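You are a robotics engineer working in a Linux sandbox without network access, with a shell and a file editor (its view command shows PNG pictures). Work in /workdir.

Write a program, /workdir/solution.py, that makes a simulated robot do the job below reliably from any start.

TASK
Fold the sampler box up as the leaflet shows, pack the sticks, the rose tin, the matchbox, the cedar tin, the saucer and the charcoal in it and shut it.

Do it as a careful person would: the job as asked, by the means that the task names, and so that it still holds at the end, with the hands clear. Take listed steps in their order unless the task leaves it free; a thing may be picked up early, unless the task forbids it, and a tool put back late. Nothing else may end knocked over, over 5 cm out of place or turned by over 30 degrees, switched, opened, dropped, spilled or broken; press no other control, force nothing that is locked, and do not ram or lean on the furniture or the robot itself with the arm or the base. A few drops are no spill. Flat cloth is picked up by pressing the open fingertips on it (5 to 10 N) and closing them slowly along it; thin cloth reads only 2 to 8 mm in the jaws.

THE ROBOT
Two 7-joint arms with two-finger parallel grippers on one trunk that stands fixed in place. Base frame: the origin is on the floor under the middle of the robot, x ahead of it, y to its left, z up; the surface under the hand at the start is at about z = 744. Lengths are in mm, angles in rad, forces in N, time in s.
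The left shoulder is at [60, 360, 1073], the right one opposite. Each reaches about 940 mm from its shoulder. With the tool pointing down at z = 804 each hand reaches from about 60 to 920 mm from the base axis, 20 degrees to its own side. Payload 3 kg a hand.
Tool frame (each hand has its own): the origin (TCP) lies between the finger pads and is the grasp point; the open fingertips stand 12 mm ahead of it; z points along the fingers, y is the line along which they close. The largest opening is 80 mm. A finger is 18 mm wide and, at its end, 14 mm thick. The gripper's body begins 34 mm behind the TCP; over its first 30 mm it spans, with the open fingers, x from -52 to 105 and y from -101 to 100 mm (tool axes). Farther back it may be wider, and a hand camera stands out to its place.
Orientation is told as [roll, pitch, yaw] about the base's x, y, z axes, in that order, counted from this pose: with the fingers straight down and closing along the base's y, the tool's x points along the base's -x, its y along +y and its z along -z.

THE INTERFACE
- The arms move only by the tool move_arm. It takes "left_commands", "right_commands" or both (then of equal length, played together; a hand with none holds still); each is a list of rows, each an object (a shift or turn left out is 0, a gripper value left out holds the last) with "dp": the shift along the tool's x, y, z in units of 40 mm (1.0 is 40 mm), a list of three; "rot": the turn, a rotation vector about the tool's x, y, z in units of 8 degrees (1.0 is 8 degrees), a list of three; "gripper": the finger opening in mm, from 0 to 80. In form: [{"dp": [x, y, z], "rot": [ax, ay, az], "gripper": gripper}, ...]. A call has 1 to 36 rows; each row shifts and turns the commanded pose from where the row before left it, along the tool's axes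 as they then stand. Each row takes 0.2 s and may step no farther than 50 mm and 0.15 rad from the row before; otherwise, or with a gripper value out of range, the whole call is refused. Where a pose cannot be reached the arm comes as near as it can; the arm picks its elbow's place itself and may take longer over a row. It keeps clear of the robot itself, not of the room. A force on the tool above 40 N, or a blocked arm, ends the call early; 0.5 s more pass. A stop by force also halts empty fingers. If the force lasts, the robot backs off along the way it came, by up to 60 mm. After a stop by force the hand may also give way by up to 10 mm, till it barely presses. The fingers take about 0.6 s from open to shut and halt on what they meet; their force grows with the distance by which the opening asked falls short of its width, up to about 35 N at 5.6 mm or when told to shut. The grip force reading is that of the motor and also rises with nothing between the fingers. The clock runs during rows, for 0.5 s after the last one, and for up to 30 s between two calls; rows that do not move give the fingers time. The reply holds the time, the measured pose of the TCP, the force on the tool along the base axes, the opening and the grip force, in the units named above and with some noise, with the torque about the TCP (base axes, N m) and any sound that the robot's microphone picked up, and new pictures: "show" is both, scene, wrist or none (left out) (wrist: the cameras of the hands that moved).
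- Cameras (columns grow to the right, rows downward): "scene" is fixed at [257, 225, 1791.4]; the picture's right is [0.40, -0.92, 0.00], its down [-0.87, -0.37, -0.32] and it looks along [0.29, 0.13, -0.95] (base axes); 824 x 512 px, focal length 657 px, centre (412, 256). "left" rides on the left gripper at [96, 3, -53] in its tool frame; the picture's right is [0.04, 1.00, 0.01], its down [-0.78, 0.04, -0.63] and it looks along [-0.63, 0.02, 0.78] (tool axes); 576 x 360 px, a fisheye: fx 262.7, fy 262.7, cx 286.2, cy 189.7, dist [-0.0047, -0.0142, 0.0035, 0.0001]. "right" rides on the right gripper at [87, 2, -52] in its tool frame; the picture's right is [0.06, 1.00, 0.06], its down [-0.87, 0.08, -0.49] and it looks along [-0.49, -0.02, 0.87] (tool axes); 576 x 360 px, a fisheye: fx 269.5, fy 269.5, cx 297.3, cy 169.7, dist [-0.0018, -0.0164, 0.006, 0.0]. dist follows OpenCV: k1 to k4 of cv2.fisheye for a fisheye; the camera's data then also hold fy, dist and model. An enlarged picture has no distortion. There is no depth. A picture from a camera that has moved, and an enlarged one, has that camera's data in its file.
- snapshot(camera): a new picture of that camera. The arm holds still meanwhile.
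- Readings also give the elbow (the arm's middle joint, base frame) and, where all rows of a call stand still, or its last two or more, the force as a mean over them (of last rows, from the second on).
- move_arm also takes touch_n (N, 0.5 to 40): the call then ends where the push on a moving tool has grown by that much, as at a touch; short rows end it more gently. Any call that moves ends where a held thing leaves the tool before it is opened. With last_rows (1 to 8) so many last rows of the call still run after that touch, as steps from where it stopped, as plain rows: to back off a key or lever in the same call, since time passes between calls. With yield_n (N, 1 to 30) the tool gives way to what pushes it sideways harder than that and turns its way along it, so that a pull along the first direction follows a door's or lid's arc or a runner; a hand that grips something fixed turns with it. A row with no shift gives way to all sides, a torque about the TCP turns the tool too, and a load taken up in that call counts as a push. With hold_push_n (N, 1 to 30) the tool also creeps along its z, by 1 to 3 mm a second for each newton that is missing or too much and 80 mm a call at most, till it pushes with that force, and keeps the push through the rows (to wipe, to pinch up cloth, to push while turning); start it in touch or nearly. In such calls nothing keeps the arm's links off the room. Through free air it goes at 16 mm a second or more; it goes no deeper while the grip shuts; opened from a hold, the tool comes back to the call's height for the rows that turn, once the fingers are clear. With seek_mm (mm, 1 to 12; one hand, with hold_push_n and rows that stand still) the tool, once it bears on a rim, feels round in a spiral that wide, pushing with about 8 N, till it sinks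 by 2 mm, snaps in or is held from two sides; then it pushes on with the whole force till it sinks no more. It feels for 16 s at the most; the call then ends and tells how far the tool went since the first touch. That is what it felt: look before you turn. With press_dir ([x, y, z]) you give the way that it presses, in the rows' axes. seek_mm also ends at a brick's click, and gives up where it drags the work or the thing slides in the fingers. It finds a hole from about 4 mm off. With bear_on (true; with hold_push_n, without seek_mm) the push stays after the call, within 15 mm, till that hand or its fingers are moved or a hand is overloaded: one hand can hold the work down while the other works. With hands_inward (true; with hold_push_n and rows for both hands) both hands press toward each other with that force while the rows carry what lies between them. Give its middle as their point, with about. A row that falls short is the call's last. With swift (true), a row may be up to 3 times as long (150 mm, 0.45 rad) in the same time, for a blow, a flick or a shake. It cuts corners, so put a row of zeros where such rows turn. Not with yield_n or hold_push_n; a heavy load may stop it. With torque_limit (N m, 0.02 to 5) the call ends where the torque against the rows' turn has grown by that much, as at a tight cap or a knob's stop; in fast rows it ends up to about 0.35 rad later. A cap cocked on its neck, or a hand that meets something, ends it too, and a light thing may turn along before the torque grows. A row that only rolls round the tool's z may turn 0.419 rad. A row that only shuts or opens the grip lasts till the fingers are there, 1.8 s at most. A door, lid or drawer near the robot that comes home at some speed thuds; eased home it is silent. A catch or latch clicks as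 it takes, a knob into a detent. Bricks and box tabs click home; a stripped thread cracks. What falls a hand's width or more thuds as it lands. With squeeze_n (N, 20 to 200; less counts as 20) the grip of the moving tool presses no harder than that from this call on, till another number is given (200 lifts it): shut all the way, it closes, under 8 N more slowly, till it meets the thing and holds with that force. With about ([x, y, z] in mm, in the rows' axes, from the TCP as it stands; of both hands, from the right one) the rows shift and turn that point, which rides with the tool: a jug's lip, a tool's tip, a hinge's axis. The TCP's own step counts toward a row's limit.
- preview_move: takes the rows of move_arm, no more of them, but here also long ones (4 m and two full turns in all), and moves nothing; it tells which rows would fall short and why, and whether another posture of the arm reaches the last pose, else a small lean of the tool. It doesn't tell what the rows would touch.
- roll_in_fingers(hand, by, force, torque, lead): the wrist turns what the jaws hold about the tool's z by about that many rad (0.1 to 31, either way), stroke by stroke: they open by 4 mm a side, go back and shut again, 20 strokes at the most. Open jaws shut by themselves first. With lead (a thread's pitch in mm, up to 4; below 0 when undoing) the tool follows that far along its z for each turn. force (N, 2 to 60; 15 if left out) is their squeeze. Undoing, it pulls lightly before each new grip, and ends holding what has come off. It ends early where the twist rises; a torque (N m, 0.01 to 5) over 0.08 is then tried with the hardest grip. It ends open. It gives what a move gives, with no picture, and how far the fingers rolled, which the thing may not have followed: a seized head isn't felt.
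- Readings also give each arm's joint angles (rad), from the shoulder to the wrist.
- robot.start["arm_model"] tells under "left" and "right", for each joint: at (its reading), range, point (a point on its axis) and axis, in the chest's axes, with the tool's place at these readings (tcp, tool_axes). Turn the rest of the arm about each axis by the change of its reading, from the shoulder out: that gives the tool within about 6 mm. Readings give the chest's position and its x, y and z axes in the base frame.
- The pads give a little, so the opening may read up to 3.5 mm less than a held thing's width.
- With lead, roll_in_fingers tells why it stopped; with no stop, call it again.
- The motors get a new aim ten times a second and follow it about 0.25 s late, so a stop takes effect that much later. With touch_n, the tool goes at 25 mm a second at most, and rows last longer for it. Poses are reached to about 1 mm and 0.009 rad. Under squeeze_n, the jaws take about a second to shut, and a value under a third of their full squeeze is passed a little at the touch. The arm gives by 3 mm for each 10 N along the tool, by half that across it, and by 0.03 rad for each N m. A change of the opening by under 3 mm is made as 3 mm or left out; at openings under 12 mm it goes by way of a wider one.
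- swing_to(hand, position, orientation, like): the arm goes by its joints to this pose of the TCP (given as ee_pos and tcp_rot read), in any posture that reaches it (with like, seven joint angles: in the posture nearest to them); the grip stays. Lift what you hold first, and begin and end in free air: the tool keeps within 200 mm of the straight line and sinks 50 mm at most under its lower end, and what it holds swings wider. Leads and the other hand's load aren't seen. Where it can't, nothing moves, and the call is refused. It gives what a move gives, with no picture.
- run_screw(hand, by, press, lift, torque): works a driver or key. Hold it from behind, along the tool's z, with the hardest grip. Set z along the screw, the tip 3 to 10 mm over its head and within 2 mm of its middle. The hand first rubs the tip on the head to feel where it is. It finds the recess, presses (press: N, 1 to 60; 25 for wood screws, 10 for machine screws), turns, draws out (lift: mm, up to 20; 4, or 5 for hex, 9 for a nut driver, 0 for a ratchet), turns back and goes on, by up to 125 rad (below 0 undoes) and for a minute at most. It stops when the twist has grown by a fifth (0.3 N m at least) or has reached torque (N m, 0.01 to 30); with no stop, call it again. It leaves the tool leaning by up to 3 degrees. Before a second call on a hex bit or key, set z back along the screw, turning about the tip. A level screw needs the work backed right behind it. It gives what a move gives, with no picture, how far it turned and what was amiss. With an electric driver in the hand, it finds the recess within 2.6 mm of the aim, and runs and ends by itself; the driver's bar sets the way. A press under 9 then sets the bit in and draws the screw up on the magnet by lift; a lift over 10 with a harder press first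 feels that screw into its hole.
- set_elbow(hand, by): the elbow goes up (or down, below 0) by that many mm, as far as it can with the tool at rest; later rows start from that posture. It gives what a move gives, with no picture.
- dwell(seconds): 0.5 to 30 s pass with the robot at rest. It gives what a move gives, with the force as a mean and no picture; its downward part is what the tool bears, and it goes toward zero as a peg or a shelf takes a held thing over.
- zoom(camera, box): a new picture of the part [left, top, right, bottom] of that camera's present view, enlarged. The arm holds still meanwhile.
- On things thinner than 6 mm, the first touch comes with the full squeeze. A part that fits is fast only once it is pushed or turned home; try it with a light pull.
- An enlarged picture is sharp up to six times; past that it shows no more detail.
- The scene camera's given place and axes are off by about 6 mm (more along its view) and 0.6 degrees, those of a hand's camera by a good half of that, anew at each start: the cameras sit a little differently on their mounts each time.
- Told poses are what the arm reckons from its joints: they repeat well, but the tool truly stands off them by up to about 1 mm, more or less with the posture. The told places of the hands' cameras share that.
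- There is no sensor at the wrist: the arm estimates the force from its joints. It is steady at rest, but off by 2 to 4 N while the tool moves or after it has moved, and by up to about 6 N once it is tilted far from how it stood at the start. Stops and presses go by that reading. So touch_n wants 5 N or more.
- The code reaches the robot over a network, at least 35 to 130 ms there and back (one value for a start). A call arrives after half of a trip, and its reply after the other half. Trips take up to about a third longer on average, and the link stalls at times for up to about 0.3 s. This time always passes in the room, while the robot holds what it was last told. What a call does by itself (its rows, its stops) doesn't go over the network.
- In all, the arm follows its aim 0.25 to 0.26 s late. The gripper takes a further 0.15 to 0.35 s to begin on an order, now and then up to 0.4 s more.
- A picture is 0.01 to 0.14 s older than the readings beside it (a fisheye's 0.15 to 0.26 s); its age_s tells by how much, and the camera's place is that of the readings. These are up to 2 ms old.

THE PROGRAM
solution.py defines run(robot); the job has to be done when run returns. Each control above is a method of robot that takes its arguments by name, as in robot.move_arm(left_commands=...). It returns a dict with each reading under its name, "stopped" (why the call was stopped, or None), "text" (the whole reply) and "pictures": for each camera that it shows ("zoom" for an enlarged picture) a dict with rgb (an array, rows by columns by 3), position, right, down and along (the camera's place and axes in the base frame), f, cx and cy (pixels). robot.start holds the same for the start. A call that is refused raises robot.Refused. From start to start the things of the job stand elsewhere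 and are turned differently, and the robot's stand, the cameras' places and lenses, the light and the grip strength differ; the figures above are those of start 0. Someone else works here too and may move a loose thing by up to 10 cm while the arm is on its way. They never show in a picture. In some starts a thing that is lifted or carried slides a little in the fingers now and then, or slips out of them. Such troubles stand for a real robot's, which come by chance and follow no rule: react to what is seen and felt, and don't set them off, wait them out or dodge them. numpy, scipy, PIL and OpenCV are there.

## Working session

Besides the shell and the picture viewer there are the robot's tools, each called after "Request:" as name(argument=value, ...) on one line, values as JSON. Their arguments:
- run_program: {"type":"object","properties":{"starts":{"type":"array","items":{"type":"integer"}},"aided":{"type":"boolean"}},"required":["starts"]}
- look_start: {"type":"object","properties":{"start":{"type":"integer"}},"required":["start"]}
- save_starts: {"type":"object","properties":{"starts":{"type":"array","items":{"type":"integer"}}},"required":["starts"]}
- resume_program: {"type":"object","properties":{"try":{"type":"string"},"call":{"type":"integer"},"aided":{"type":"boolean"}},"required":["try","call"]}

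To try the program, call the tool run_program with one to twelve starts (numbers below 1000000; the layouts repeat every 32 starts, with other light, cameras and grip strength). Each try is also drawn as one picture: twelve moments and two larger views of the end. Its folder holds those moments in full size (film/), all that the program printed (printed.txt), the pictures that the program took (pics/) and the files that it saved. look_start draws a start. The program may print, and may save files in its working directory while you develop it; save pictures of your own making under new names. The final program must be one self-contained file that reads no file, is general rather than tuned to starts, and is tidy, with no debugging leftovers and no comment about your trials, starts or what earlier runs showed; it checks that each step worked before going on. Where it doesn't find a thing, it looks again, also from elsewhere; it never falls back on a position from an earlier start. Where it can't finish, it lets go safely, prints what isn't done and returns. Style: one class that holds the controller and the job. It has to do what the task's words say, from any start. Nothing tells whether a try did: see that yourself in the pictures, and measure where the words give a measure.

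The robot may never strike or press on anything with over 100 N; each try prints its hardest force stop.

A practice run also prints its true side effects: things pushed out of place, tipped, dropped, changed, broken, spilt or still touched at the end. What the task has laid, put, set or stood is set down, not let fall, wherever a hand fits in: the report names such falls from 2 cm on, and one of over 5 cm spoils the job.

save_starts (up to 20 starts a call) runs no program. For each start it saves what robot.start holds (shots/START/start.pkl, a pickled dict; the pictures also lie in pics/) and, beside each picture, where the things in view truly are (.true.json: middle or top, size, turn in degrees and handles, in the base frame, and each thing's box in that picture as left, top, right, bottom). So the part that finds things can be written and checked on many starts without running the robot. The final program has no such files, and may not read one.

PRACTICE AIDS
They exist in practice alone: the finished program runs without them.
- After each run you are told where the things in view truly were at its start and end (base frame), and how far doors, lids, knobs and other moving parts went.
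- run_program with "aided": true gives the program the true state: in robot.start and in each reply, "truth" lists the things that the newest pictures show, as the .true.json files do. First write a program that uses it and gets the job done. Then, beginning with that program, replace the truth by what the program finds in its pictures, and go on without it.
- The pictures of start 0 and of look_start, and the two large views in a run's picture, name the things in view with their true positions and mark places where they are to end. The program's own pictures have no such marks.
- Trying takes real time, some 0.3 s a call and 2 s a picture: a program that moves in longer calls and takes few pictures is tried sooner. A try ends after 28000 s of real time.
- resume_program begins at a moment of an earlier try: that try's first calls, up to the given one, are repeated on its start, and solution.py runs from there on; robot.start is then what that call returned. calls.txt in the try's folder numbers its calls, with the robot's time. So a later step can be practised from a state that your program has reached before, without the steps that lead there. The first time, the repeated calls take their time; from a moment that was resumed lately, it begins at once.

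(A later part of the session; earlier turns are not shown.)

```bash
cd /workdir; for s in 442 434; do echo == $s; grep -n -i "stop" runs/114_start$s/log.txt | head -5 | cut -c1-300; done; cat dev/lg; cat dev/hook.py | head -80
```

```text
== 442
97:!! SETBACK stopped in row 7 (left hand): the force on the tool passed its limit at 40 N (the readings are from after the stop); the commanded pose is now the mea [('raise_near_side', 1398), ('go', 1034), ('move', 1010)]
== 434
65:!! SETBACK stopped in row 7 (left hand): the force on the tool passed its limit at 40 N (the readings are from after the stop); the commanded pose is now the mea [('raise_near_side', 1398), ('go', 1034), ('move', 1010)]
#!/bin/bash
# lg [N last runs] : short logs ; env M=1 shows moves, FROM=step, T=tail lines
cd /workdir; for D in $(ls -d runs/* | tail -${1:-1}); do echo "#### $D"; sed -n "/${FROM:-==}/,\$p" $D/log.txt | ( [ -n "$M" ] && cat || grep -v '^    m' ) | cut -c1-${CUT:-230} | tail -${T:-200}; tail -3 $D/printed.txt | cut -c1-200; done


# ---- dev only ----
import pickle, time, traceback, sys
np.set_printoptions(suppress=True, precision=1, linewidth=200)
STATE=None; STOP=None; MAXFAIL=3
TN={'near side':'left side','far side':'right side','near front ear':'left front ear','far front ear':'right front ear','near back ear':'left back ear','far back ear':'right back ear','near wing':'left lid wing','far wing':'right lid wing','flap':'lid flap'}
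SH={n:''.join(w[0] for w in n.split()).upper() if ' ' in n else n for n in HINGES}; SH['far wing']='FWg'; SH['near wing']='NWg'
f1=lambda v:'['+' '.join('%.1f'%x for x in v)+']'
f0=lambda v:'['+' '.join('%.0f'%x for x in v)+']'
class Counted:
    def __init__(s,robot,n): s._r=robot; s.n=n; s.start=robot.start; s.Refused=robot.Refused; s.truth={}; s.seen=set(); s.take(robot.start); s.log=open('log.txt','w')
    def p(s,*a): print(*a,file=s.log,flush=True)
    def take(s,r):
        for t in r.get('truth') or []: s.truth[t['name']]=t; s.seen.add(t['name'])
    def __getattr__(s,k):
        f=getattr(s._r,k)
        def g(**kw):
            s.n+=1
            pre=s.__dict__.get('last',s.start)
            try: r=f(**kw)
            except s.Refused as e: s.p('  ! refused',k,str(e)[:200]); raise
            s.take(r)
            if 'left_joint angles' in r: s.last=r
            if k=='move_arm' and 'arms' in s.__dict__ and not r['stopped']:
                for h in HANDS:
                    rows=kw.get(h+'_commands')
                    if not rows: continue
                    arm=s.arms[h]; q=vec(*pre[h+'_joint angles'])[None]; p,R=[a[0] for a in forward(arm,q)[:2]]
                    for row in rows:
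                        p=p+R@vec(*row['dp'])*40; R=R@rotation(np.radians(8*vec(*row['rot'])))
                        if any(row['dp']) or any(row['rot']): q=solve(arm,q,(p,R),2)[0]
                    if abs(q[0]-r[h+'_joint angles']).max()>0.12: s.p('  ! DRIFT #%d'%s.n,h[0],pre[h+'_joint angles'],'pred',q[0].round(2).tolist(),'got',r[h+'_joint angles'])
            if k in ('move_arm','swing_to'):
                extra=[l for l in r['text'].split('\n') if not l.startswith(('time','left_','right_','chest','left joints','right joints','stops so far','stopped in'))]
                if extra: s.p('  ! #%d'%s.n,str(extra)[:260])
            return r
        return g
class Dev(BoxJob):
    def p(s,*a): s.robot.p(*a)
    def where(s):
        f=sys._getframe(2)
        while f.f_code.co_name in ('go','grip','move','travel','touch','release','close_on'): f=f.f_back
        return '%s:%d'%(f.f_code.co_name[:14],f.f_lineno-f.f_code.co_firstlineno)
    def hand(s,h):
        p,R=s.measured(h); return '%s%s F%s w%.1f'%(h[0],f0(s.to_box(p+R[:,2]*12)),f0(rz(-s.box['yaw'])@s.force(h)),s.opening(h))
    def move(s,left=(),right=(),**k):
        try: return super().move(left,right,**k)
        finally: s.p('    m #%d'%s.robot.n,s.where(),*[s.hand(h) for h,w in zip(HANDS,(left,right)) if w or np.linalg.norm(s.force(h))>7],'c%.0f'%clearance(*[balls(s.arms[h],s.joints(h)[None]) for h in HANDS])[0])
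    def travel(s,h,*a,**k):
        super().travel(h,*a,**k); s.p('    m #%d travel'%s.robot.n,s.hand(h),f1(s.reading[h+'_joint angles']),f0(s.reading[h+'_elbow']))
    def view(s,name,picture=None):
        v=super().view(name,picture); s.robot.views=getattr(s.robot,'__dict__').get('views',[])+[v]; return v
    def note(s,tag,extra=''):
        T=s.robot.truth; seen=s.robot.seen; o=[]
        if 'sampler box' in seen:
            t=T['sampler box']; o.append('err%s y%.1f'%(f1(s.to_box(vec(*t['centre']))-(0,0,1.5)),t['yaw']-s.box['yaw'])+(' TILT%d'%t['tilt'] if t['tilt'] else ''))
        for n in HINGES:
            k='sampler box '+TN.get(n,n); t=T[k]['now'] if k in seen else None
            shown=s.robot.__dict__.setdefault('shown',{}); old=shown.get(n,(0,0)); cur=(s.box[n],old[1] if t is None else t)
            if max(abs(cur[0]-old[0]),abs(cur[1]-old[1]))>2.5: shown[n]=cur; o.append('%s=%.0f'%(SH[n],s.box[n])+('' if t is not None and abs(t-s.box[n])<1.6 else '?' if t is None else '(%.0f)'%t))
        s.p('  L #%d'%s.robot.n,tag,extra,*o)
        V=s.robot.__dict__.get('views',[]); ims=[]
        for v in V:
            cam=corrected(v,s.errors[v['name']]); im=v['rgb'].copy(); ids,px,nr,kind=expected_edges(cam,s.box,v['blockers']); off=seek_edges(v,px,nr,kind,np.full(len(px),4.))
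            for p,o_ in zip(px,off): cv2.circle(im,tuple(np.int32(p*16).tolist()),14,(0,255,0) if abs(o_)<3 else (0,80,255),-1,shift=4)
            cv2.putText(im,'%d %s'%(s.robot.n,tag),(4,14),0,.5,(255,255,0),1); ims.append(cv2.resize(im,(576,360)))
        if ims: cv2.imwrite('fit%03d.jpg'%s.robot.n,np.hstack(ims[-4:])[:,:,::-1])
        if V: pickle.dump(dict(views=[{k:x for k,x in v.items() if k not in ('materials','brightness')} for v in V],box=s.box,before=getattr(s,'before',None),errors=s.errors,edge=s.edge,truth={k:T[k] for k in seen}),open('look%03d.pkl'%s.robot.n,'wb'))
        s.robot.views=[]; s.robot.seen=set()
    def look(s,*hands,**k):
        s.robot.seen=set(); s.robot.views=[]; b=dict(s.box); s.before=(b,k); r=super().look(*hands,**k)
        s.note(s.where(),'%.2f mv%s'%(r,f0([*(rz(-b['yaw'])@vec(s.box['x']-b['x'],s.box['y']-b['y'],0))[:2],s.box['yaw']-b['yaw']]))); return r
    def terr(s,t):
        T=s.robot.truth.get(t['name'])
        if not T or t['name'] not in s.robot.seen: return t['name'][:3]+'?'
        return t['name'][:3]+f1(rz(-s.box['yaw'])@(vec(*T['centre'])-t['foot']-(0,0,t['size'][2]/2)))+('' if is_round(t) else 'y%.0f'%wrap(T['yaw']-t['yaw'],180))+(' TILT%d'%T['tilt'] if T['tilt'] else '')
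    def keep(s,kind,**k):
        V=s.robot.__dict__.get('views',[])
        if V: pickle.dump(dict(view={a:x for a,x in s.cameras(V[-1:])[0].items() if a not in ('materials','brightness')},box=s.box,truth={a:s.robot.truth[a] for a in s.robot.seen},**k),open('%s%03d.pkl'%(kind,s.robot.n),'wb'))
```

```bash
cd /workdir; for s in 419 422 426 435 442 431 443 436 418 416 438 434; do echo == $s; grep "  P #" runs/114_start$s/log.txt | tail -1 | cut -c1-330; done
```

```text
== 419
  P #573 [-1.3 0.7] sti[-0.1 0.6 -0.6]y0 ros[-1.9 0.1 -0.6] mat[0.1 -0.2 -0.6]y0 ced[1.1 -0.2 -0.6] sau[-0.9 -0.2 0.4] cha[0.2 -0.8 -0.6]y0
== 422
  P #464 [-1.9 1.7] sti[-1.0 0.5 -0.4]y1 ros[-1.5 0.3 -0.4] mat[-0.7 -0.7 -0.4]y-0 ced[-0.1 -0.2 -0.4] sau[-1.9 1.3 -0.4] cha[0.2 -1.2 -0.4]y-0
== 426
  P #534 [-1.1 -1.7] sti[-1.4 -0.0 -0.3]y1 ros[-1.2 0.2 -0.3] mat[-1.4 -0.7 -0.3]y0 ced[1.1 -0.3 -0.3] sau[-0.4 -0.4 -0.3] cha[1.4 0.8 -0.3]y0
== 435
  P #507 [0.5 2.3] sti[-1.2 3.0 -0.3]y-0 ros[-1.7 1.5 -0.3] mat[-0.8 1.6 -0.3]y-0 ced[0.6 0.1 -0.3] sau[-0.5 1.9 -0.3] cha[-0.9 -0.7 -0.3]y1
== 442
  P #559 [-1.5 -0.1] sti[-1.6 1.4 -0.4]y0 ros[-2.4 2.2 -0.4] mat[-0.7 1.1 -0.4]y-0 ced[-1.1 1.4 -0.4] sau[-2.2 2.0 -0.4] cha[-0.1 1.7 -0.4]y-1
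== 431
  P #463 [-2.1 -1.4] sti[-0.8 1.1 -0.4]y1 ros[-2.1 1.2 -0.4] mat[0.2 -0.4 -0.4]y-0 ced[-0.2 0.1 -0.4] sau[-0.8 0.3 -0.4] cha[1.3 1.5 -0.4]y0
== 443
  P #484 [1.4 1.5] sti[-1.6 0.8 -0.4]y1 ros[-2.1 -0.2 -0.4] mat[-0.4 -0.5 -0.4]y-1 ced[-0.5 0.1 -0.4] sau[-0.8 -0.2 -0.4] cha[-1.7 -1.2 -0.4]y-1
== 436
  P #473 [0.7 -0.2] sti[-2.4 1.5 -0.4]y1 ros[-1.8 2.3 -0.4] mat[-2.0 0.6 -0.4]y0 ced[0.5 0.4 -0.4] sau[-0.5 1.0 -0.4] cha[0.3 1.0 -0.4]y1
== 418
  P #503 [-1.1 -0.4] sti[-2.1 1.2 0.0]y1 ros[-2.0 1.0 0.0] mat[-0.8 0.3 0.0]y-1 ced[-1.5 0.0 0.0] sau[-1.9 0.7 0.0] cha[0.7 1.4 0.0]y-0
== 416
  P #517 [-1.1 -0.2] sti[-1.9 0.6 -0.5]y1 ros[-0.4 0.2 -0.5] mat[0.6 -0.8 -0.5]y1 ced[0.9 -1.0 -0.5] sau[-0.1 0.1 -0.5] cha[-0.7 0.1 -0.5]y-1
== 438
  P #544 [0.4 1.3] sti[-0.4 0.4 -0.3]y-0 ros[-2.8 0.2 -0.3] mat[0.4 0.1 -0.3]y1 ced[0.0 -0.1 -0.3] sau[-1.2 0.1 -0.3] cha[-0.4 -1.4 -0.3]y0
== 434
  P #493 [-3.2 0.6] sti[-1.0 1.5 -0.3]y-1 ros[-1.4 1.8 -0.3] mat[0.1 -0.2 -0.3]y-1 ced[0.2 0.5 -0.3] sau[-1.2 1.5 -0.3] cha[0.4 1.0 -0.3]y0
```

```bash
cd /workdir; sed -n 84,112p runs/114_start442/log.txt | cut -c1-200; echo; sed -n 55,80p runs/114_start434/log.txt | cut -c1-200
```

```text
    m #107 draw_to_edge:18 l[85 319 1] F[1 0 -1] w0.0 r[93 -167 6] F[1 -1 6] w0.0 c389
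    m #108 draw_to_edge:19 l[89 319 111] F[1 0 -0] w0.0 r[96 -167 114] F[-2 -1 -0] w0.0 c371
  L #110 draw_to_edge:20 0.93 mv[3 -2 0] err[-1.4 0.7 0.1] y0.3
    m #111 withdraw:3 l[87 321 148] F[-0 -0 1] w0.0 c379
    m #112 travel l[46 68 149] F[-1 0 -0] w0.0 [-1.1 1.0 1.5 2.5 -1.2 0.9 -0.3] [256 569 1229]
    m #113 raise_near_sid:16 l[45 68 11] F[-1 1 0] w69.7 c215
    m #114 withdraw:3 r[92 -166 150] F[1 -2 -1] w0.0 c215
    m #115 travel r[-114 -90 149] F[0 -1 -1] w0.0 [0.9 -0.2 0.1 2.8 -0.8 0.4 0.0] [66 -346 1399]
    m #116 raise_near_sid:19 r[-114 -20 20] F[-1 -2 0] w60.0 c147
    m #117 raise_near_sid:20 l[45 68 5] F[-3 4 22] w69.7 r[-114 -20 1] F[-1 -1 -1] w60.0 c152
    m #118 raise_near_sid:21 l[47 68 5] F[3 2 21] w69.7 r[-70 -20 40] F[-5 -1 1] w61.0 c130
  L #120 raise_near_sid:22 0.92 mv[2 -0 0] err[-0.2 -0.3 0.1] y-0.2 NS=67
    m #121 raise_near_sid:24 r[-48 -21 46] F[-1 -2 -0] w60.0 c124
!! SETBACK stopped in row 7 (left hand): the force on the tool passed its limit at 40 N (the readings are from after the stop); the commanded pose is now the mea [('raise_near_side', 1398), ('go', 103
  L #124 setback  err[32.0 4.5 0.1] y4.8 NS=67(60)
    m #126 withdraw:3 r[-63 -21 88] F[-0 -2 0] w60.0 c118
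    m #127 withdraw:3 l[46 79 48] F[-0 2 0] w69.7 c131
    m #128 withdraw:3 l[46 80 153] F[0 1 -0] w69.7 c130
    m #129 withdraw:3 l[45 80 258] F[-0 -0 -0] w69.7 c138
    m #130 travel l[13 219 270] F[0 0 -1] w69.7 [-1.6 1.1 2.1 2.6 -0.9 1.4 -0.5] [120 635 1239]
    m #131 withdraw:3 r[-64 -20 174] F[-0 -1 -0] w60.0 c186
    m #132 withdraw:3 r[-64 -20 259] F[0 -1 0] w60.0 c179
    m #133 travel r[-20 -110 270] F[-1 -1 -0] w60.0 [1.4 -0.4 -0.7 2.5 -0.3 1.0 -0.7] [108 -417 1391]
    m #134 review:6 l[13 219 270] F[0 -0 -0] w79.8 r[-20 -110 270] F[-0 -1 -0] w80.0 c274
  L #136 review:7 0.97 mv[35 5 6] err[-0.5 0.2 0.1] y0.2 NS=53
    m #137 travel l[19 281 270] F[-0 1 1] w79.8 [-1.8 1.2 2.1 2.6 -1.0 1.5 -0.5] [74 651 1221]
    m #138 travel r[-19 -50 270] F[-1 -2 -1] w80.0 [2.2 -0.3 -1.4 2.2 -0.4 1.0 -0.7] [172 -380 1379]
    m #139 review:6 l[19 281 270] F[0 1 0] w79.8 r[-19 -51 270] F[-1 -2 -1] w80.0 c271
  L #141 review:7 0.95 mv[0 -0 -0] err[-0.9 0.6 0.1] y0.2

    m #73 withdraw:3 l[87 323 149] F[0 -1 0] w0.0 c356
    m #74 travel l[45 68 148] F[-1 -1 1] w0.0 [1.8 -0.7 -1.6 2.6 -0.9 0.6 -0.4] [191 544 1308]
    m #75 raise_near_sid:16 l[45 68 12] F[-1 -1 1] w69.9 c213
    m #76 withdraw:3 r[94 -163 150] F[2 -1 -1] w0.0 c213
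    m #77 travel r[-114 -90 149] F[0 -1 1] w0.0 [0.5 -0.1 0.4 2.7 -0.7 0.3 -0.2] [91 -305 1394]
    m #78 raise_near_sid:19 r[-114 -19 20] F[0 -0 0] w60.5 c144
    m #79 raise_near_sid:20 l[45 68 5] F[-4 3 26] w69.9 r[-114 -20 1] F[1 -0 1] w60.5 c151
    m #80 raise_near_sid:21 l[47 68 5] F[0 2 25] w69.9 r[-69 -20 40] F[-5 -0 0] w61.3 c127
  L #82 raise_near_sid:22 0.93 mv[1 -1 0] err[0.4 -0.1 -0.8] y0.1 NS=69
    m #83 raise_near_sid:24 r[-49 -20 46] F[2 -1 -1] w60.5 c122
!! SETBACK stopped in row 7 (left hand): the force on the tool passed its limit at 40 N (the readings are from after the stop); the commanded pose is now the mea [('raise_near_side', 1398), ('go', 103
  L #86 setback  err[34.9 6.1 -0.8] y6.1 NS=69(56)
    m #88 withdraw:3 r[-64 -20 88] F[-0 -1 -1] w60.5 c116
    m #89 withdraw:3 l[46 80 48] F[-1 -1 -0] w69.9 c123
    m #90 withdraw:3 l[46 80 153] F[-2 -1 -1] w69.9 c110
    m #91 withdraw:3 l[46 80 258] F[-2 1 0] w69.9 c139
    m #92 travel l[37 213 270] F[-1 -1 -1] w69.9 [1.2 -0.9 -1.0 2.6 -0.8 1.3 -0.6] [46 598 1296]
    m #93 withdraw:3 r[-64 -20 173] F[0 -0 -2] w60.5 c169
    m #94 withdraw:3 r[-65 -19 259] F[1 0 0] w60.5 c160
    m #95 travel r[-20 -110 270] F[1 1 2] w60.5 [2.0 -0.2 -1.2 2.3 -0.3 1.0 -0.8] [148 -367 1387]
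    m #96 review:6 l[37 213 270] F[-1 -1 -0] w79.9 r[-20 -110 270] F[2 1 2] w79.9 c247
  L #98 review:7 0.92 mv[36 7 6] err[-0.1 -0.7 -0.8] y0.0 IW=-3(0) NS=52
    m #99 travel l[43 278 270] F[-1 -2 2] w79.9 [1.0 -1.0 -1.0 2.6 -0.8 1.3 -0.7] [-1 597 1289]
    m #100 travel r[-20 -50 270] F[0 0 -2] w79.9 [-0.3 0.3 1.2 2.0 -0.4 1.0 -0.8] [205 -327 1364]
    m #101 review:6 l[44 277 270] F[-2 -2 0] w79.9 r[-20 -50 270] F[0 0 -2] w79.9 c241
  L #103 review:7 0.91 mv[-0 0 -0] err[0.0 -0.9 -0.8] y0.0
```

```bash
cd /workdir; cat dev/build; sed -n 80,140p dev/hook.py | cut -c1-260; cat dev/x.py | head -40
```

```text
#!/bin/bash
# build [final] | build [TRY CALL [NEXTSTEP]] ; env STOP=step, X=extra.py
cd /workdir
if [ "$1" = final ]; then cat src/*.py > solution.py; else cat src/*.py dev/hook.py $X > solution.py
[ -n "$MF" ] && echo "MAXFAIL=$MF" >> solution.py
[ -n "$STOP" ] && echo "STOP='$STOP'" >> solution.py
[ -n "$2" ] && python3 -c "
import pickle
s=pickle.loads(pickle.load(open('runs/$1/states.pkl','rb'))[$2])
if '$3': s['next']='$3'
print('STATE=',repr(pickle.dumps(s)))" >> solution.py; fi
python3 -m py_compile solution.py
        if V: pickle.dump(dict(view={a:x for a,x in s.cameras(V[-1:])[0].items() if a not in ('materials','brightness')},box=s.box,truth={a:s.robot.truth[a] for a in s.robot.seen},**k),open('%s%03d.pkl'%(kind,s.robot.n),'wb'))
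        s.robot.views=[]; s.robot.seen=set()
    def spot_things(s,names):
        try: super().spot_things(names)
        finally: s.p('  S #%d'%s.robot.n,*[s.terr(s.things[n]) for n in names if n in s.things]); s.keep('spot')
    def look_at(s,h,seen):
        s.robot.seen=set(); t=seen
        try: t=super().look_at(h,seen); return t
        finally: s.p('  A #%d'%s.robot.n,h[0],s.terr(t),'mv%.0f'%np.linalg.norm(t['foot']-seen['foot'])); s.keep('at',seen=seen,thing=t)
    def close_on(s,h,*a,**k):
        super().close_on(h,*a,**k); s.took=s.measured(h)
    def slide_in_hand(s,h,taken):
        s.robot.seen=set(); o=super().slide_in_hand(h,taken); t=taken[1]; p,R=s.measured(h); Q=R@s.took[1].T
        held=dict(t,foot=p+Q@(t['foot']-s.took[0]),yaw=t['yaw']+np.degrees(rotvec(Q)[2]))
        s.p('  H #%d'%s.robot.n,f1(rz(-s.box['yaw'])@o),s.terr(dict(held,foot=held['foot']+o)),'w%.1f'%s.opening(h)); s.keep('held',thing=held,pose=s.measured(h)); return o
    def report(s,name,e):
        print(name,e); s.p('!! SETBACK',str(e)[:150],[(f.name,f.lineno) for f in traceback.extract_tb(e.__traceback__)[1:] if f.lineno<Counted.take.__code__.co_firstlineno][:4])
        if s.box: s.peek('setback',*HANDS,'scene')
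        s.fails=getattr(s,'fails',0)+1
        if s.fails>MAXFAIL: raise RuntimeError('dev stop')
    def pack(s,n):
        super().pack(n); C={t['name']:t for t in s.contents()}; s.p('  P #%d'%s.robot.n,f1(s.packed[n]['foot'][:2]-PLACES[n][0]),*[s.terr(C[k]) for k in (s.packed if len(s.packed)==6 else [n])]); s.keep('packed',things=C)
    def find_astray(s,n):
        s.robot.seen=set(); s.robot.views=[]; d=s.astray[n]; t0=time.time()
        try: super().find_astray(n)
        finally:
            t=s.things.get(n); s.p('  F #%d'%s.robot.n,n,'%.0fs'%(time.time()-t0),*([s.terr(t),f0(s.to_box(t['foot'])),f0(t['size']),t.get('aslant')] if t else ['not found']))
            pickle.dump(dict(views=[{a:x for a,x in c.items() if a not in ('materials','brightness')} for c in s.cameras(s.robot.views)],job={a:b for a,b in s.__dict__.items() if a not in ('robot','reading')},dropped=d,truth={a:s.robot.truth[a] for a in s.robo
    def survey(s):
        super().survey(); s.note('survey','edge %.0f skew %.1f leaf %.0f'%(s.from_edge(),s.box['yaw']-s.edge[1],s.leaflet)+('(%s)'%f0(s.on_table(vec(*s.robot.truth['box leaflet']['centre']))[:2]-(0,210)) if 'box leaflet' in s.robot.truth else ''))
def run(robot):
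    st=pickle.loads(STATE) if STATE else None
    robot=Counted(robot,st['n'] if st else 0); states={}
    if st: job=Dev.__new__(Dev); job.__dict__.update(st['job']); job.robot=robot; job.reading=robot.start; job.arms['right']['wall'],=job.walls()[1]
    else: job=Dev(robot)
    t0=time.time(); robot.arms=job.arms; job.__dict__.setdefault('clicks',0); job.__dict__.setdefault('leeway',0); job.__dict__.setdefault('astray',{})
    if isinstance(job.packed,list): L=job.packed; job.packed={}; [job.check_place(job.things[n],job.things[n]) for n in L]
    job.__dict__.setdefault('loose',[n for n in HINGES if n not in LOCKED])
    try:
        for k,(name,step) in enumerate(job.steps().items()):
            key=name.replace(' the ',' ').replace(' ','_')
            if st and key!=st['next'] and not states: continue
            if k and (states or not st): job.reading=robot.dwell(seconds=0.5)
            states[robot.n]=pickle.dumps(dict(n=robot.n,next=key,job={a:b for a,b in job.__dict__.items() if a not in ('robot','reading')}))
            robot.p('==',key,'MARK',robot.n,'%.0fs'%(time.time()-t0))
            if key==STOP: break
            if not job.attempt(name,step): raise RuntimeError('gave up')
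        else:
            job.reading=robot.dwell(seconds=0.5); robot.p('== END MARK',robot.n,'%.0fs'%(time.time()-t0))
            states[robot.n]=pickle.dumps(dict(n=robot.n,next=None,job={a:b for a,b in job.__dict__.items() if a not in ('robot','reading')}))
    except Exception as e:
        robot.p('!! FAIL',repr(e),[(f.name,f.lineno) for f in traceback.extract_tb(e.__traceback__)[1:]])
        for h in HANDS: robot.p('  ! q',h,job.reading[h+'_joint angles'])
        robot.views=[]; robot.seen=set(); [job.view(n) for n in (*HANDS,'scene')]; job.note('fail')
    finally: pickle.dump(states,open('states.pkl','wb'))
def peek(s,tag,*cams):
    s.robot.seen=set(); s.robot.views=[]; [s.view(c) for c in cams or HANDS]; s.note(tag)
Dev.peek=peek

def go(s,hand,*poses,**k):
    if hand=='right' and k.get('stride')==6 and len(poses)==4:
        for p in poses:
            a=s.aim[hand]
            for share in (.33,.67,1):
                BoxJob.go(s,hand,(*between(a,p,share),p[2]),stride=6); s.p('      q',s.reading['right_joint angles'],f0(s.force('left')),f0(s.force('right')))
            s.peek('step','scene','left')
        raise RuntimeError('done')
    return BoxJob.go(s,hand,*poses,**k)
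Dev.go=go
```

```bash
cd /workdir; sed -n 1,260p src/e_job.py
```

```text
# ---------------------------------------------------------------------------------------------
# The job
# ---------------------------------------------------------------------------------------------

# Ways of the fingers round an ear. The longer a crease is held, the less it springs back.
BACK_EAR_WAY = [(121, 123), (70, 119), (52, 105), (45, 82), (52, 68), *[(62, 59)] * 8, (45, 82), (45, 120)]
FRONT_EAR_WAY = [(121, 123), (70, 119), (52, 105), (45, 82), (52, 68), *[(60, 59)] * 3, (45, 82), (45, 120)]
LEANING_EAR_WAY = [(136, 122), (86, 118), (61, 100), (59, 78), (61, 100), (76, 135)]
WORK_SPACE = 160                        # from the leaflet's right end; any farther left, the left hand gets among other things
FREED = 90                              # the room that is gained on the table as the front wall is rolled up
SWING_HEIGHT = 160                      # a swinging hand may sink by 50 mm and must still clear the box


class Setback(Exception):
    """A move or a step did not go as it should."""


class Shortfall(Setback):
    """An arm came as near to a pose as it could, without reaching it."""


class BoxJob:
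    """Moves the two arms, keeps track of the box and the things, and does the job."""

    def __init__(self, robot):
        self.robot = robot
        self.reading = robot.start
        self.arms = {hand: arm_of(robot.start, hand) for hand in HANDS}
        self.aim = {hand: self.measured(hand) for hand in HANDS}
        self.jaws = {hand: 80.0 for hand in HANDS}
        self.errors = {name: np.zeros(6) for name in (*HANDS, 'scene')}
        self.palettes = {name: [vec(0, 0.03), vec(0.12, 0.28)] for name in self.errors}
        self.holds = dict.fromkeys(HANDS)       # per hand: what it holds, and the TCP's height and the opening as it took it
        self.box = None
        self.loose = [name for name in HINGES if name != 'wall top']        # the hinges that are measured
        self.edge = None                        # a point on the table's edge, and the yaw across the table
        self.leaflet = None                     # its right end, along that edge
        self.station = None                     # the box's place of work, along that edge
        self.leeway = 0                         # how much farther to the right there is room for it
        self.clicks = 0                         # how many tabs have been heard to go home
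        self.things = {}                        # those still to be packed, where they were last seen
        self.astray = {}                        # those to be looked for where they left the hand
        self.tried = []                         # the places and yaws of grasps that came to nothing
        self.packed = {}                        # those in their places, in the box frame

    # ----- Moving -----------------------------------------------------------------------------

    def measured(self, hand):
        axes = Rotation.from_euler('xyz', self.reading[hand + '_tcp_rot']).as_matrix() @ DOWN
        return vec(*self.reading[hand + '_ee_pos']), axes

    def joints(self, hand):
        return vec(*self.reading[hand + '_joint angles'])

    def opening(self, hand):
        return self.reading[hand + '_grip_width']

    def force(self, hand):
        return vec(*self.reading[hand + '_wrist_force'])

    def to_base(self, point):
        return vec(self.box['x'], self.box['y'], self.box['z']) + rz(self.box['yaw']) @ vec(*point)

    def to_box(self, point):
        return rz(-self.box['yaw']) @ (point - self.to_base((0, 0, 0)))

    def pose(self, point, turned, at=(0, 0, TIP), grip=None):
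        """The pose that puts the tool's point `at` on a point of the box frame.

        `turned` is the turn, in the box's axes, from fingers down and closing along Y.
        """
        axes = rz(self.box['yaw']) @ turned @ DOWN
        return self.to_base(point) - axes @ vec(*at), axes, grip

    def move(self, left=(), right=(), stride=40, twist=8, hold=0, **options):
        """Leads one hand or both through their poses, in rows of at most `stride` and `twist`."""
        ways = {hand: way for hand, way in zip(HANDS, (left, right)) if way}
        tracks = {hand: [(*self.aim[hand], self.jaws[hand])] for hand in ways}
        for goals in zip(*ways.values()):
            count = max(steps_between(tracks[hand][-1], goal, stride, twist) for hand, goal in zip(ways, goals))
            for hand, goal in zip(ways, goals):
                last = tracks[hand][-1]
                widen = 0 if goal[2] is None else goal[2] - last[2]
                tracks[hand] += [(*between(last, goal, k / count), last[2] + widen * k / count)
                                 for k in range(1, count + 1)]
        moving = [hand for hand, track in tracks.items() if any((row[0] != track[0][0]).any() for row in track)]
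        if 'right' in moving:
            self.keep_off_wall(tracks['right'])
        for track in tracks.values():
            track += track[-1:] * hold
        while len(track) > 1:
            rows = {}
            for hand, track in tracks.items():
                rows[hand + '_commands'] = [
                    dict(dp=(a[1].T @ (b[0] - a[0]) / 40).tolist(), rot=(np.degrees(rotvec(a[1].T @ b[1])) / 8).tolist(),
                         gripper=float(np.clip(b[2], 0, 80))) for a, b in zip(track, track[1:37])]
                del track[:len(rows[hand + '_commands'])]
                self.aim[hand], self.jaws[hand] = track[0][:2], track[0][2]
            self.reading = self.robot.move_arm(**rows, **options)
            self.clicks += self.reading['text'].count('click')
            stopped = self.reading['stopped']
            short = [hand for hand in moving if self.fell_short(hand)]
            for hand in HANDS if stopped else short:
                self.aim[hand] = self.measured(hand)
            if stopped and 'left the tool' in stopped:
                if any(self.holds[hand] and self.opening(hand) < 1.2 or self.carries(hand) for hand in ways):
                    raise Setback('something slipped out of the fingers')
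                return self.move(**{hand: way[-1:] for hand, way in ways.items()},
                                 stride=stride, twist=twist, hold=hold, **options)
            if stopped and 'touch_n' in options:
                break
            if stopped or short:
                raise Setback(stopped) if stopped else Shortfall(f'the {short[0]} hand fell short')
        return self.reading

    def keep_off_wall(self, poses):
        """Raises the right elbow first, where following the poses would swing it out to the wall."""
        arm = self.arms['right']
        for _ in range(4):
            postures = [self.joints('right')[None]]
            for pose in poses[2::3] + poses[-1:]:
                postures.append(solve(arm, postures[-1], pose, 3)[0])
            room = off_wall(arm, balls(arm, np.vstack(postures)), 3)
            if room.min() > min(0, room[0] - 0.05):
                return
            self.reading = self.robot.set_elbow(hand='right', by=20)
        raise Setback('the right elbow would meet the wall')

    def carries(self, hand):
        return bool(self.holds[hand]) and self.holds[hand][0] in THINGS

    def fell_short(self, hand):
        miss = np.linalg.norm(self.measured(hand)[0] - self.aim[hand][0])
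        return hand + ' hand out of reach' in self.reading['text'] or miss > 4 + np.linalg.norm(self.force(hand)) / 2

    def go(self, hand, *poses, **options):
        return self.move(**{hand: poses}, **options)

    def withdraw(self, hand, *poses, **options):
        """Leads a hand away from the work, as far as its arm's posture allows."""
        with suppress(Shortfall):
            self.go(hand, *poses, **options)

    def shifted(self, hand, shift):
        """The hand's aim, shifted along the box's axes."""
        return self.aim[hand][0] + rz(self.box['yaw']) @ vec(*shift), self.aim[hand][1], None

    def grip(self, hand, opening, hold=2, **options):
        self.jaws[hand] = opening
        self.go(hand, self.shifted(hand, (0, 0, 0)), hold=hold, **options)
        return self.opening(hand)

    def touch(self, hand, pose, force=8, stride=4):
        """Goes toward the pose, slowly; tells whether the hand met something on the way."""
        return bool(self.go(hand, pose, stride=stride, touch_n=force)['stopped'])

    def close_on(self, hand, name, width, most=None, squeeze=200):
        before = self.jaws[hand]
        found = self.grip(hand, 0, squeeze_n=squeeze)
        if not max(width - 5, width / 2) < found < (most or 1.1 * width + 2.5):
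            self.release(hand, before - found)
            raise Setback(f'the {name} is not between the fingers')
        self.holds[hand] = name, self.measured(hand)[0][2], found

    def pinch(self, hand, name, width, pose, *later):
        """Takes a wall of the box between the fingers, unless they hold it already."""
        if self.holds[hand]:
            return
        self.travel(hand, backed(pose, 45), pose, *later)
        self.go(hand, backed(pose, 35, width + 24), hold=1)
        if self.touch(hand, pose, 12, 5):
            raise Setback(f'the fingers struck the {name}')
        self.close_on(hand, name, width)

    def release(self, hand, widen=25):
        if self.carries(hand):
            self.lose(self.holds[hand][0], self.measured(hand)[0])
        self.holds[hand] = None
        self.grip(hand, min(self.opening(hand) + widen, 80), hold=1, squeeze_n=200)

    def travel(self, hand, *poses, beside=None, height=SWING_HEIGHT):
        """Brings the hand above the first pose, in a posture from which it can follow them all.

        `beside` is a pose that the other hand is to take meanwhile.
        """
        rise = max(self.box['z'] + height - self.aim[hand][0][2], 0)
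        lifted = raised(self.aim[hand], rise)
        if rise > SWING_HEIGHT:
            self.withdraw(hand, raised(self.aim[hand], rise / 2))
        if np.linalg.norm(self.in_open(lifted)[0] - self.aim[hand][0]) > 5:
            self.withdraw(hand, lifted, self.in_open(lifted))
        route = self.route(poses, height)
        position, axes = between(self.aim[hand], route[0], 0.5)
        detour = self.within_reach(hand, (vec(380, position[1], self.box['z'] + 280), axes, None))
        if not self.swing(hand, route, beside) and not (self.swing(hand, [detour]) and self.swing(hand, route, beside)):
            raise Setback(f'the {hand} arm has no posture for the next move')
        if np.linalg.norm(route[1][0] - route[0][0]) > 1:
            self.go(hand, route[1])

    def swing(self, hand, route, beside=None):
        """Swings the arm to the route's first pose; tells whether there was a way to it, clear of the walls.

        A hand that could not be lifted first must not sink on the way.
        """
        height = self.aim[hand][0][2]
        lowest = height - 10 if height < self.box['z'] + SWING_HEIGHT - 20 else 0
        for posture, _ in self.postures(hand, route, beside)[:12]:
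            places, axes, _, _ = forward(self.arms[hand], np.linspace(self.joints(hand), posture, 16)[2:])
            if self.leaflet is not None and (self.wall_gap(zip(places, axes)) < 0 or places[:, 2].min() < lowest):
                continue
            with suppress(self.robot.Refused):
                self.reading = self.robot.swing_to(
                    hand=hand, position=route[0][0].tolist(), like=posture.tolist(),
                    orientation=Rotation.from_matrix(route[0][1] @ DOWN).as_euler('xyz').tolist())
                self.aim[hand] = route[0][:2]
                if self.reading['stopped'] or self.fell_short(hand):
                    self.aim[hand] = self.measured(hand)
                    raise Setback(f'the {hand} arm was stopped on its way')
                return True
        return False

    def postures(self, hand, route, beside=None):
        other = balls(self.arms[OTHER[hand]], self.joints(OTHER[hand])[None], beside)
        return good_postures(self.arms[hand], self.joints(hand), route, other)

    def route(self, poses, height=SWING_HEIGHT):
        above = raised(poses[0], max(self.box['z'] + height - poses[0][0][2], 0))
        return [self.in_open(above), above, *poses]

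    def in_open(self, pose):
        """The nearest pose at that height where the hand may turn without meeting the leaflet or a wall."""
        if self.leaflet is None:
            return raised(pose, 0)
        depth, along, height = self.on_table(pose[0])
        depth = min(depth, LEAFLET_FOOT - 115 + LEAFLET_SLOPE * height, TABLE_DEPTH - 140)
        return self.table_point(depth, max(along, self.leaflet - TABLE_END + 140), height), pose[1], None

    def walls(self, margin=6):
        """The wall behind the table, the wall at its right end, and the leaflet."""
        walls = [[(-1, 0, 0, -TABLE_DEPTH)], [(0, 1, 0, self.leaflet - TABLE_END)],
                 [(-0.84, 0, 0.84 * LEAFLET_SLOPE, -0.84 * LEAFLET_FOOT), (0, -1, 0, -self.leaflet), (0, 0, 1, 270)]]
        return [placed(wall + vec(0, 0, 0, margin), self.edge[0], rz(self.edge[1])) for wall in walls]

    def wall_gap(self, poses):
        return least_gap(np.vstack([pose[0] + BODY_POINTS @ pose[1].T for pose in poses]), self.walls())

    def ease(self, hand, poses):
        """How comfortably the arm can follow the poses, clear of the walls: 1 is ample, 0 is not at all."""
        room = self.wall_gap(poses)
        return min(self.reach_ease(hand, poses), room / 15) if room > 0 else 0

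    def reach_ease(self, hand, poses):
        if min(spare_reach(self.arms[hand], pose) for pose in poses) < 5:
            return 0
        postures = good_postures(self.arms[hand], self.joints(hand), self.route(poses))
        return max((worst for _, worst in postures[:3]), default=0)

    def park(self, hand):
        place = vec(380, 540 if hand == 'left' else -300, self.box['z'] + 250)
        wall = self.arms[hand]['wall']
```

```bash
cd /workdir; for s in 419 418 443; do echo "#### $s"; grep -n -B4 -A2 "SETBACK stopped\|elbow would" runs/114_start$s/log.txt | cut -c1-210; done; grep -n "== " runs/114_start442/log.txt | head -5
```

```text
#### 419
72-    m #96 travel r[-136 -122 148] F[1 0 1] w27.9 [0.2 -0.7 1.3 3.0 1.4 0.6 -1.1] [-131 -316 1334]
73-    m #97 sweep_ear:2 r[-136 -122 65] F[-1 -1 2] w0.0 c219
74-    m #98 sweep_ear:3 r[-137 -123 28] F[-2 -1 1] w0.0 c207
75-    m #99 sweep_ear:4 r[-116 -121 28] F[-2 -1 2] w0.0 c190
76:!! SETBACK stopped in row 4 (right hand): the force on the tool passed its limit at 40 N (the readings are from after the stop); the commanded pose is now the me [('fold_front_ears', 1485), ('sweep_ear', 147
77-  L #102 setback  err[0.5 -0.6 -0.1] y-0.1
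78-    m #104 withdraw:3 r[-116 -132 71] F[-1 -1 -1] w0.0 c215
--
238-== fold_flap MARK 281 668s
239-    m #282 shift_tray:7 r[0 -83 26] F[1 -1 -2] w9.3 c135
240-    m #283 shift_tray:10 l[-53 228 120] F[-0 0 1] w36.0 r[0 -83 26] F[1 -1 -1] w9.6 c134
241-    m #284 shift_tray:11 r[0 -84 22] F[-1 -1 1] w9.3 c136
242:!! SETBACK stopped in row 3 (right hand): the force on the tool passed its limit at 40 N (the readings are from after the stop); the commanded pose is now the me [('stand_up', 1694), ('shift_tray', 1625), (
243-  L #287 setback  err[0.0 -0.0 -0.1] y0.2
244-    m #289 withdraw:3 l[-53 228 165] F[-0 1 0] w36.0 c155
--
247-    m #292 withdraw:3 l[-53 228 258] F[-1 0 -0] w36.0 c183
248-    m #293 travel l[-20 230 270] F[-1 0 -0] w36.0 [2.5 0.6 -2.1 2.5 0.6 1.0 -1.7] [-2 219 1361]
249-    m #294 withdraw:3 r[0 -83 163] F[-0 -0 -1] w49.6 c147
250-    m #298 withdraw:3 r[0 -83 163] F[0 1 -2] w49.6 c148
251:!! SETBACK the right elbow would meet the wall [('review', 1226), ('travel', 1088), ('withdraw', 1039), ('go', 1034)]
252-  L #301 setback  err[0.0 -0.0 -0.1] y0.2 BW=0
253-    m #303 withdraw:3 r[0 -84 208] F[-1 0 -2] w49.6 c140
#### 418
229-    m #271 stand_up:23 l[-96 227 22] F[2 0 4] w79.9 c250
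230-    m #272 stand_up:24 l[-69 228 23] F[-1 0 2] w79.9 c246
231-    m #273 stand_up:25 r[1 -83 24] F[-1 -3 11] w9.5 c228
232-    m #274 stand_up:26 l[-68 229 5] F[0 0 2] w79.9 c230
233:!! SETBACK stopped in row 8 (left hand): the force on the tool passed its limit at 40 N (the readings are from after the stop); the commanded pose is now the mea [('stand_up', 1702), ('go', 1034), ('move', 
234-  L #277 setback  err[0.6 -0.3 0.5] y-0.9 lid=4(0) NWg=0(37)
235-    m #279 withdraw:3 l[-68 229 48] F[-1 -2 0] w79.9 c232
#### 443
1:== find_blank MARK 0 0s
14:== clear_space MARK 27 47s
78:== raise_near_side MARK 101 167s
135:== raise_far_side MARK 167 273s
152:== fold_front_ears MARK 190 324s
```

```bash
cd /workdir; grep -h "raise_near_sid:2[014] " runs/114_start*/log.txt | cut -c1-110 | awk '{print $3,$4,$5,$6,$7,$8,$9}' | grep -v "24 r" | paste - - | head -20; grep -h -i "force stop\|hardest" runs/114_start443/printed.txt | head; cat runs/114_start443/printed.txt | cut -c1-200
```

```text
raise_near_sid:20 l[45 68 5] F[-3 7 24]	raise_near_sid:21 l[46 68 5] F[2 4 24]
raise_near_sid:24 l[44 68 5] F[3 2 22]	raise_near_sid:20 l[45 68 5] F[-4 3 27]
raise_near_sid:21 l[47 69 5] F[2 1 26]	raise_near_sid:24 l[46 68 5] F[3 -0 26]
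raise_near_sid:20 l[45 67 5] F[-4 5 22]	raise_near_sid:21 l[47 68 5] F[2 2 20]
raise_near_sid:24 l[44 67 5] F[3 -0 19]	raise_near_sid:20 l[45 68 5] F[-3 3 20]
raise_near_sid:21 l[48 68 5] F[5 2 18]	raise_near_sid:24 l[46 67 5] F[5 0 18]
raise_near_sid:20 l[45 68 5] F[-3 5 21]	raise_near_sid:21 l[48 68 5] F[5 1 19]
raise_near_sid:24 l[44 68 5] F[5 -1 19]	raise_near_sid:20 l[45 68 5] F[-4 5 19]
raise_near_sid:21 l[48 68 5] F[3 2 18]	raise_near_sid:24 l[45 67 5] F[3 -2 17]
raise_near_sid:20 l[45 68 5] F[-4 3 26]	raise_near_sid:21 l[47 68 5] F[0 2 25]
raise_near_sid:20 l[45 68 5] F[-2 3 24]	raise_near_sid:21 l[45 68 5] F[-2 2 24]
raise_near_sid:24 l[47 69 5] F[1 1 23]	raise_near_sid:20 l[45 68 5] F[-3 3 19]
raise_near_sid:21 l[49 68 5] F[6 0 16]	raise_near_sid:24 l[44 68 5] F[7 -3 16]
raise_near_sid:20 l[45 68 5] F[-3 2 19]	raise_near_sid:21 l[48 68 5] F[3 1 18]
raise_near_sid:24 l[44 68 5] F[4 -2 17]	raise_near_sid:20 l[45 68 5] F[-2 5 22]
raise_near_sid:21 l[47 68 5] F[3 4 21]	raise_near_sid:24 l[45 69 5] F[3 2 20]
raise_near_sid:20 l[45 68 5] F[-3 4 22]	raise_near_sid:21 l[47 68 5] F[3 2 21]
raise_near_sid:20 l[45 68 5] F[-3 4 21]	raise_near_sid:21 l[46 68 5] F[-2 3 21]
raise_near_sid:24 l[46 68 5] F[0 1 20]	raise_near_sid:20 l[45 68 5] F[-4 1 18]
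raise_near_sid:21 l[48 68 5] F[5 -1 15]	raise_near_sid:24 l[46 67 5] F[6 -3 15]
```

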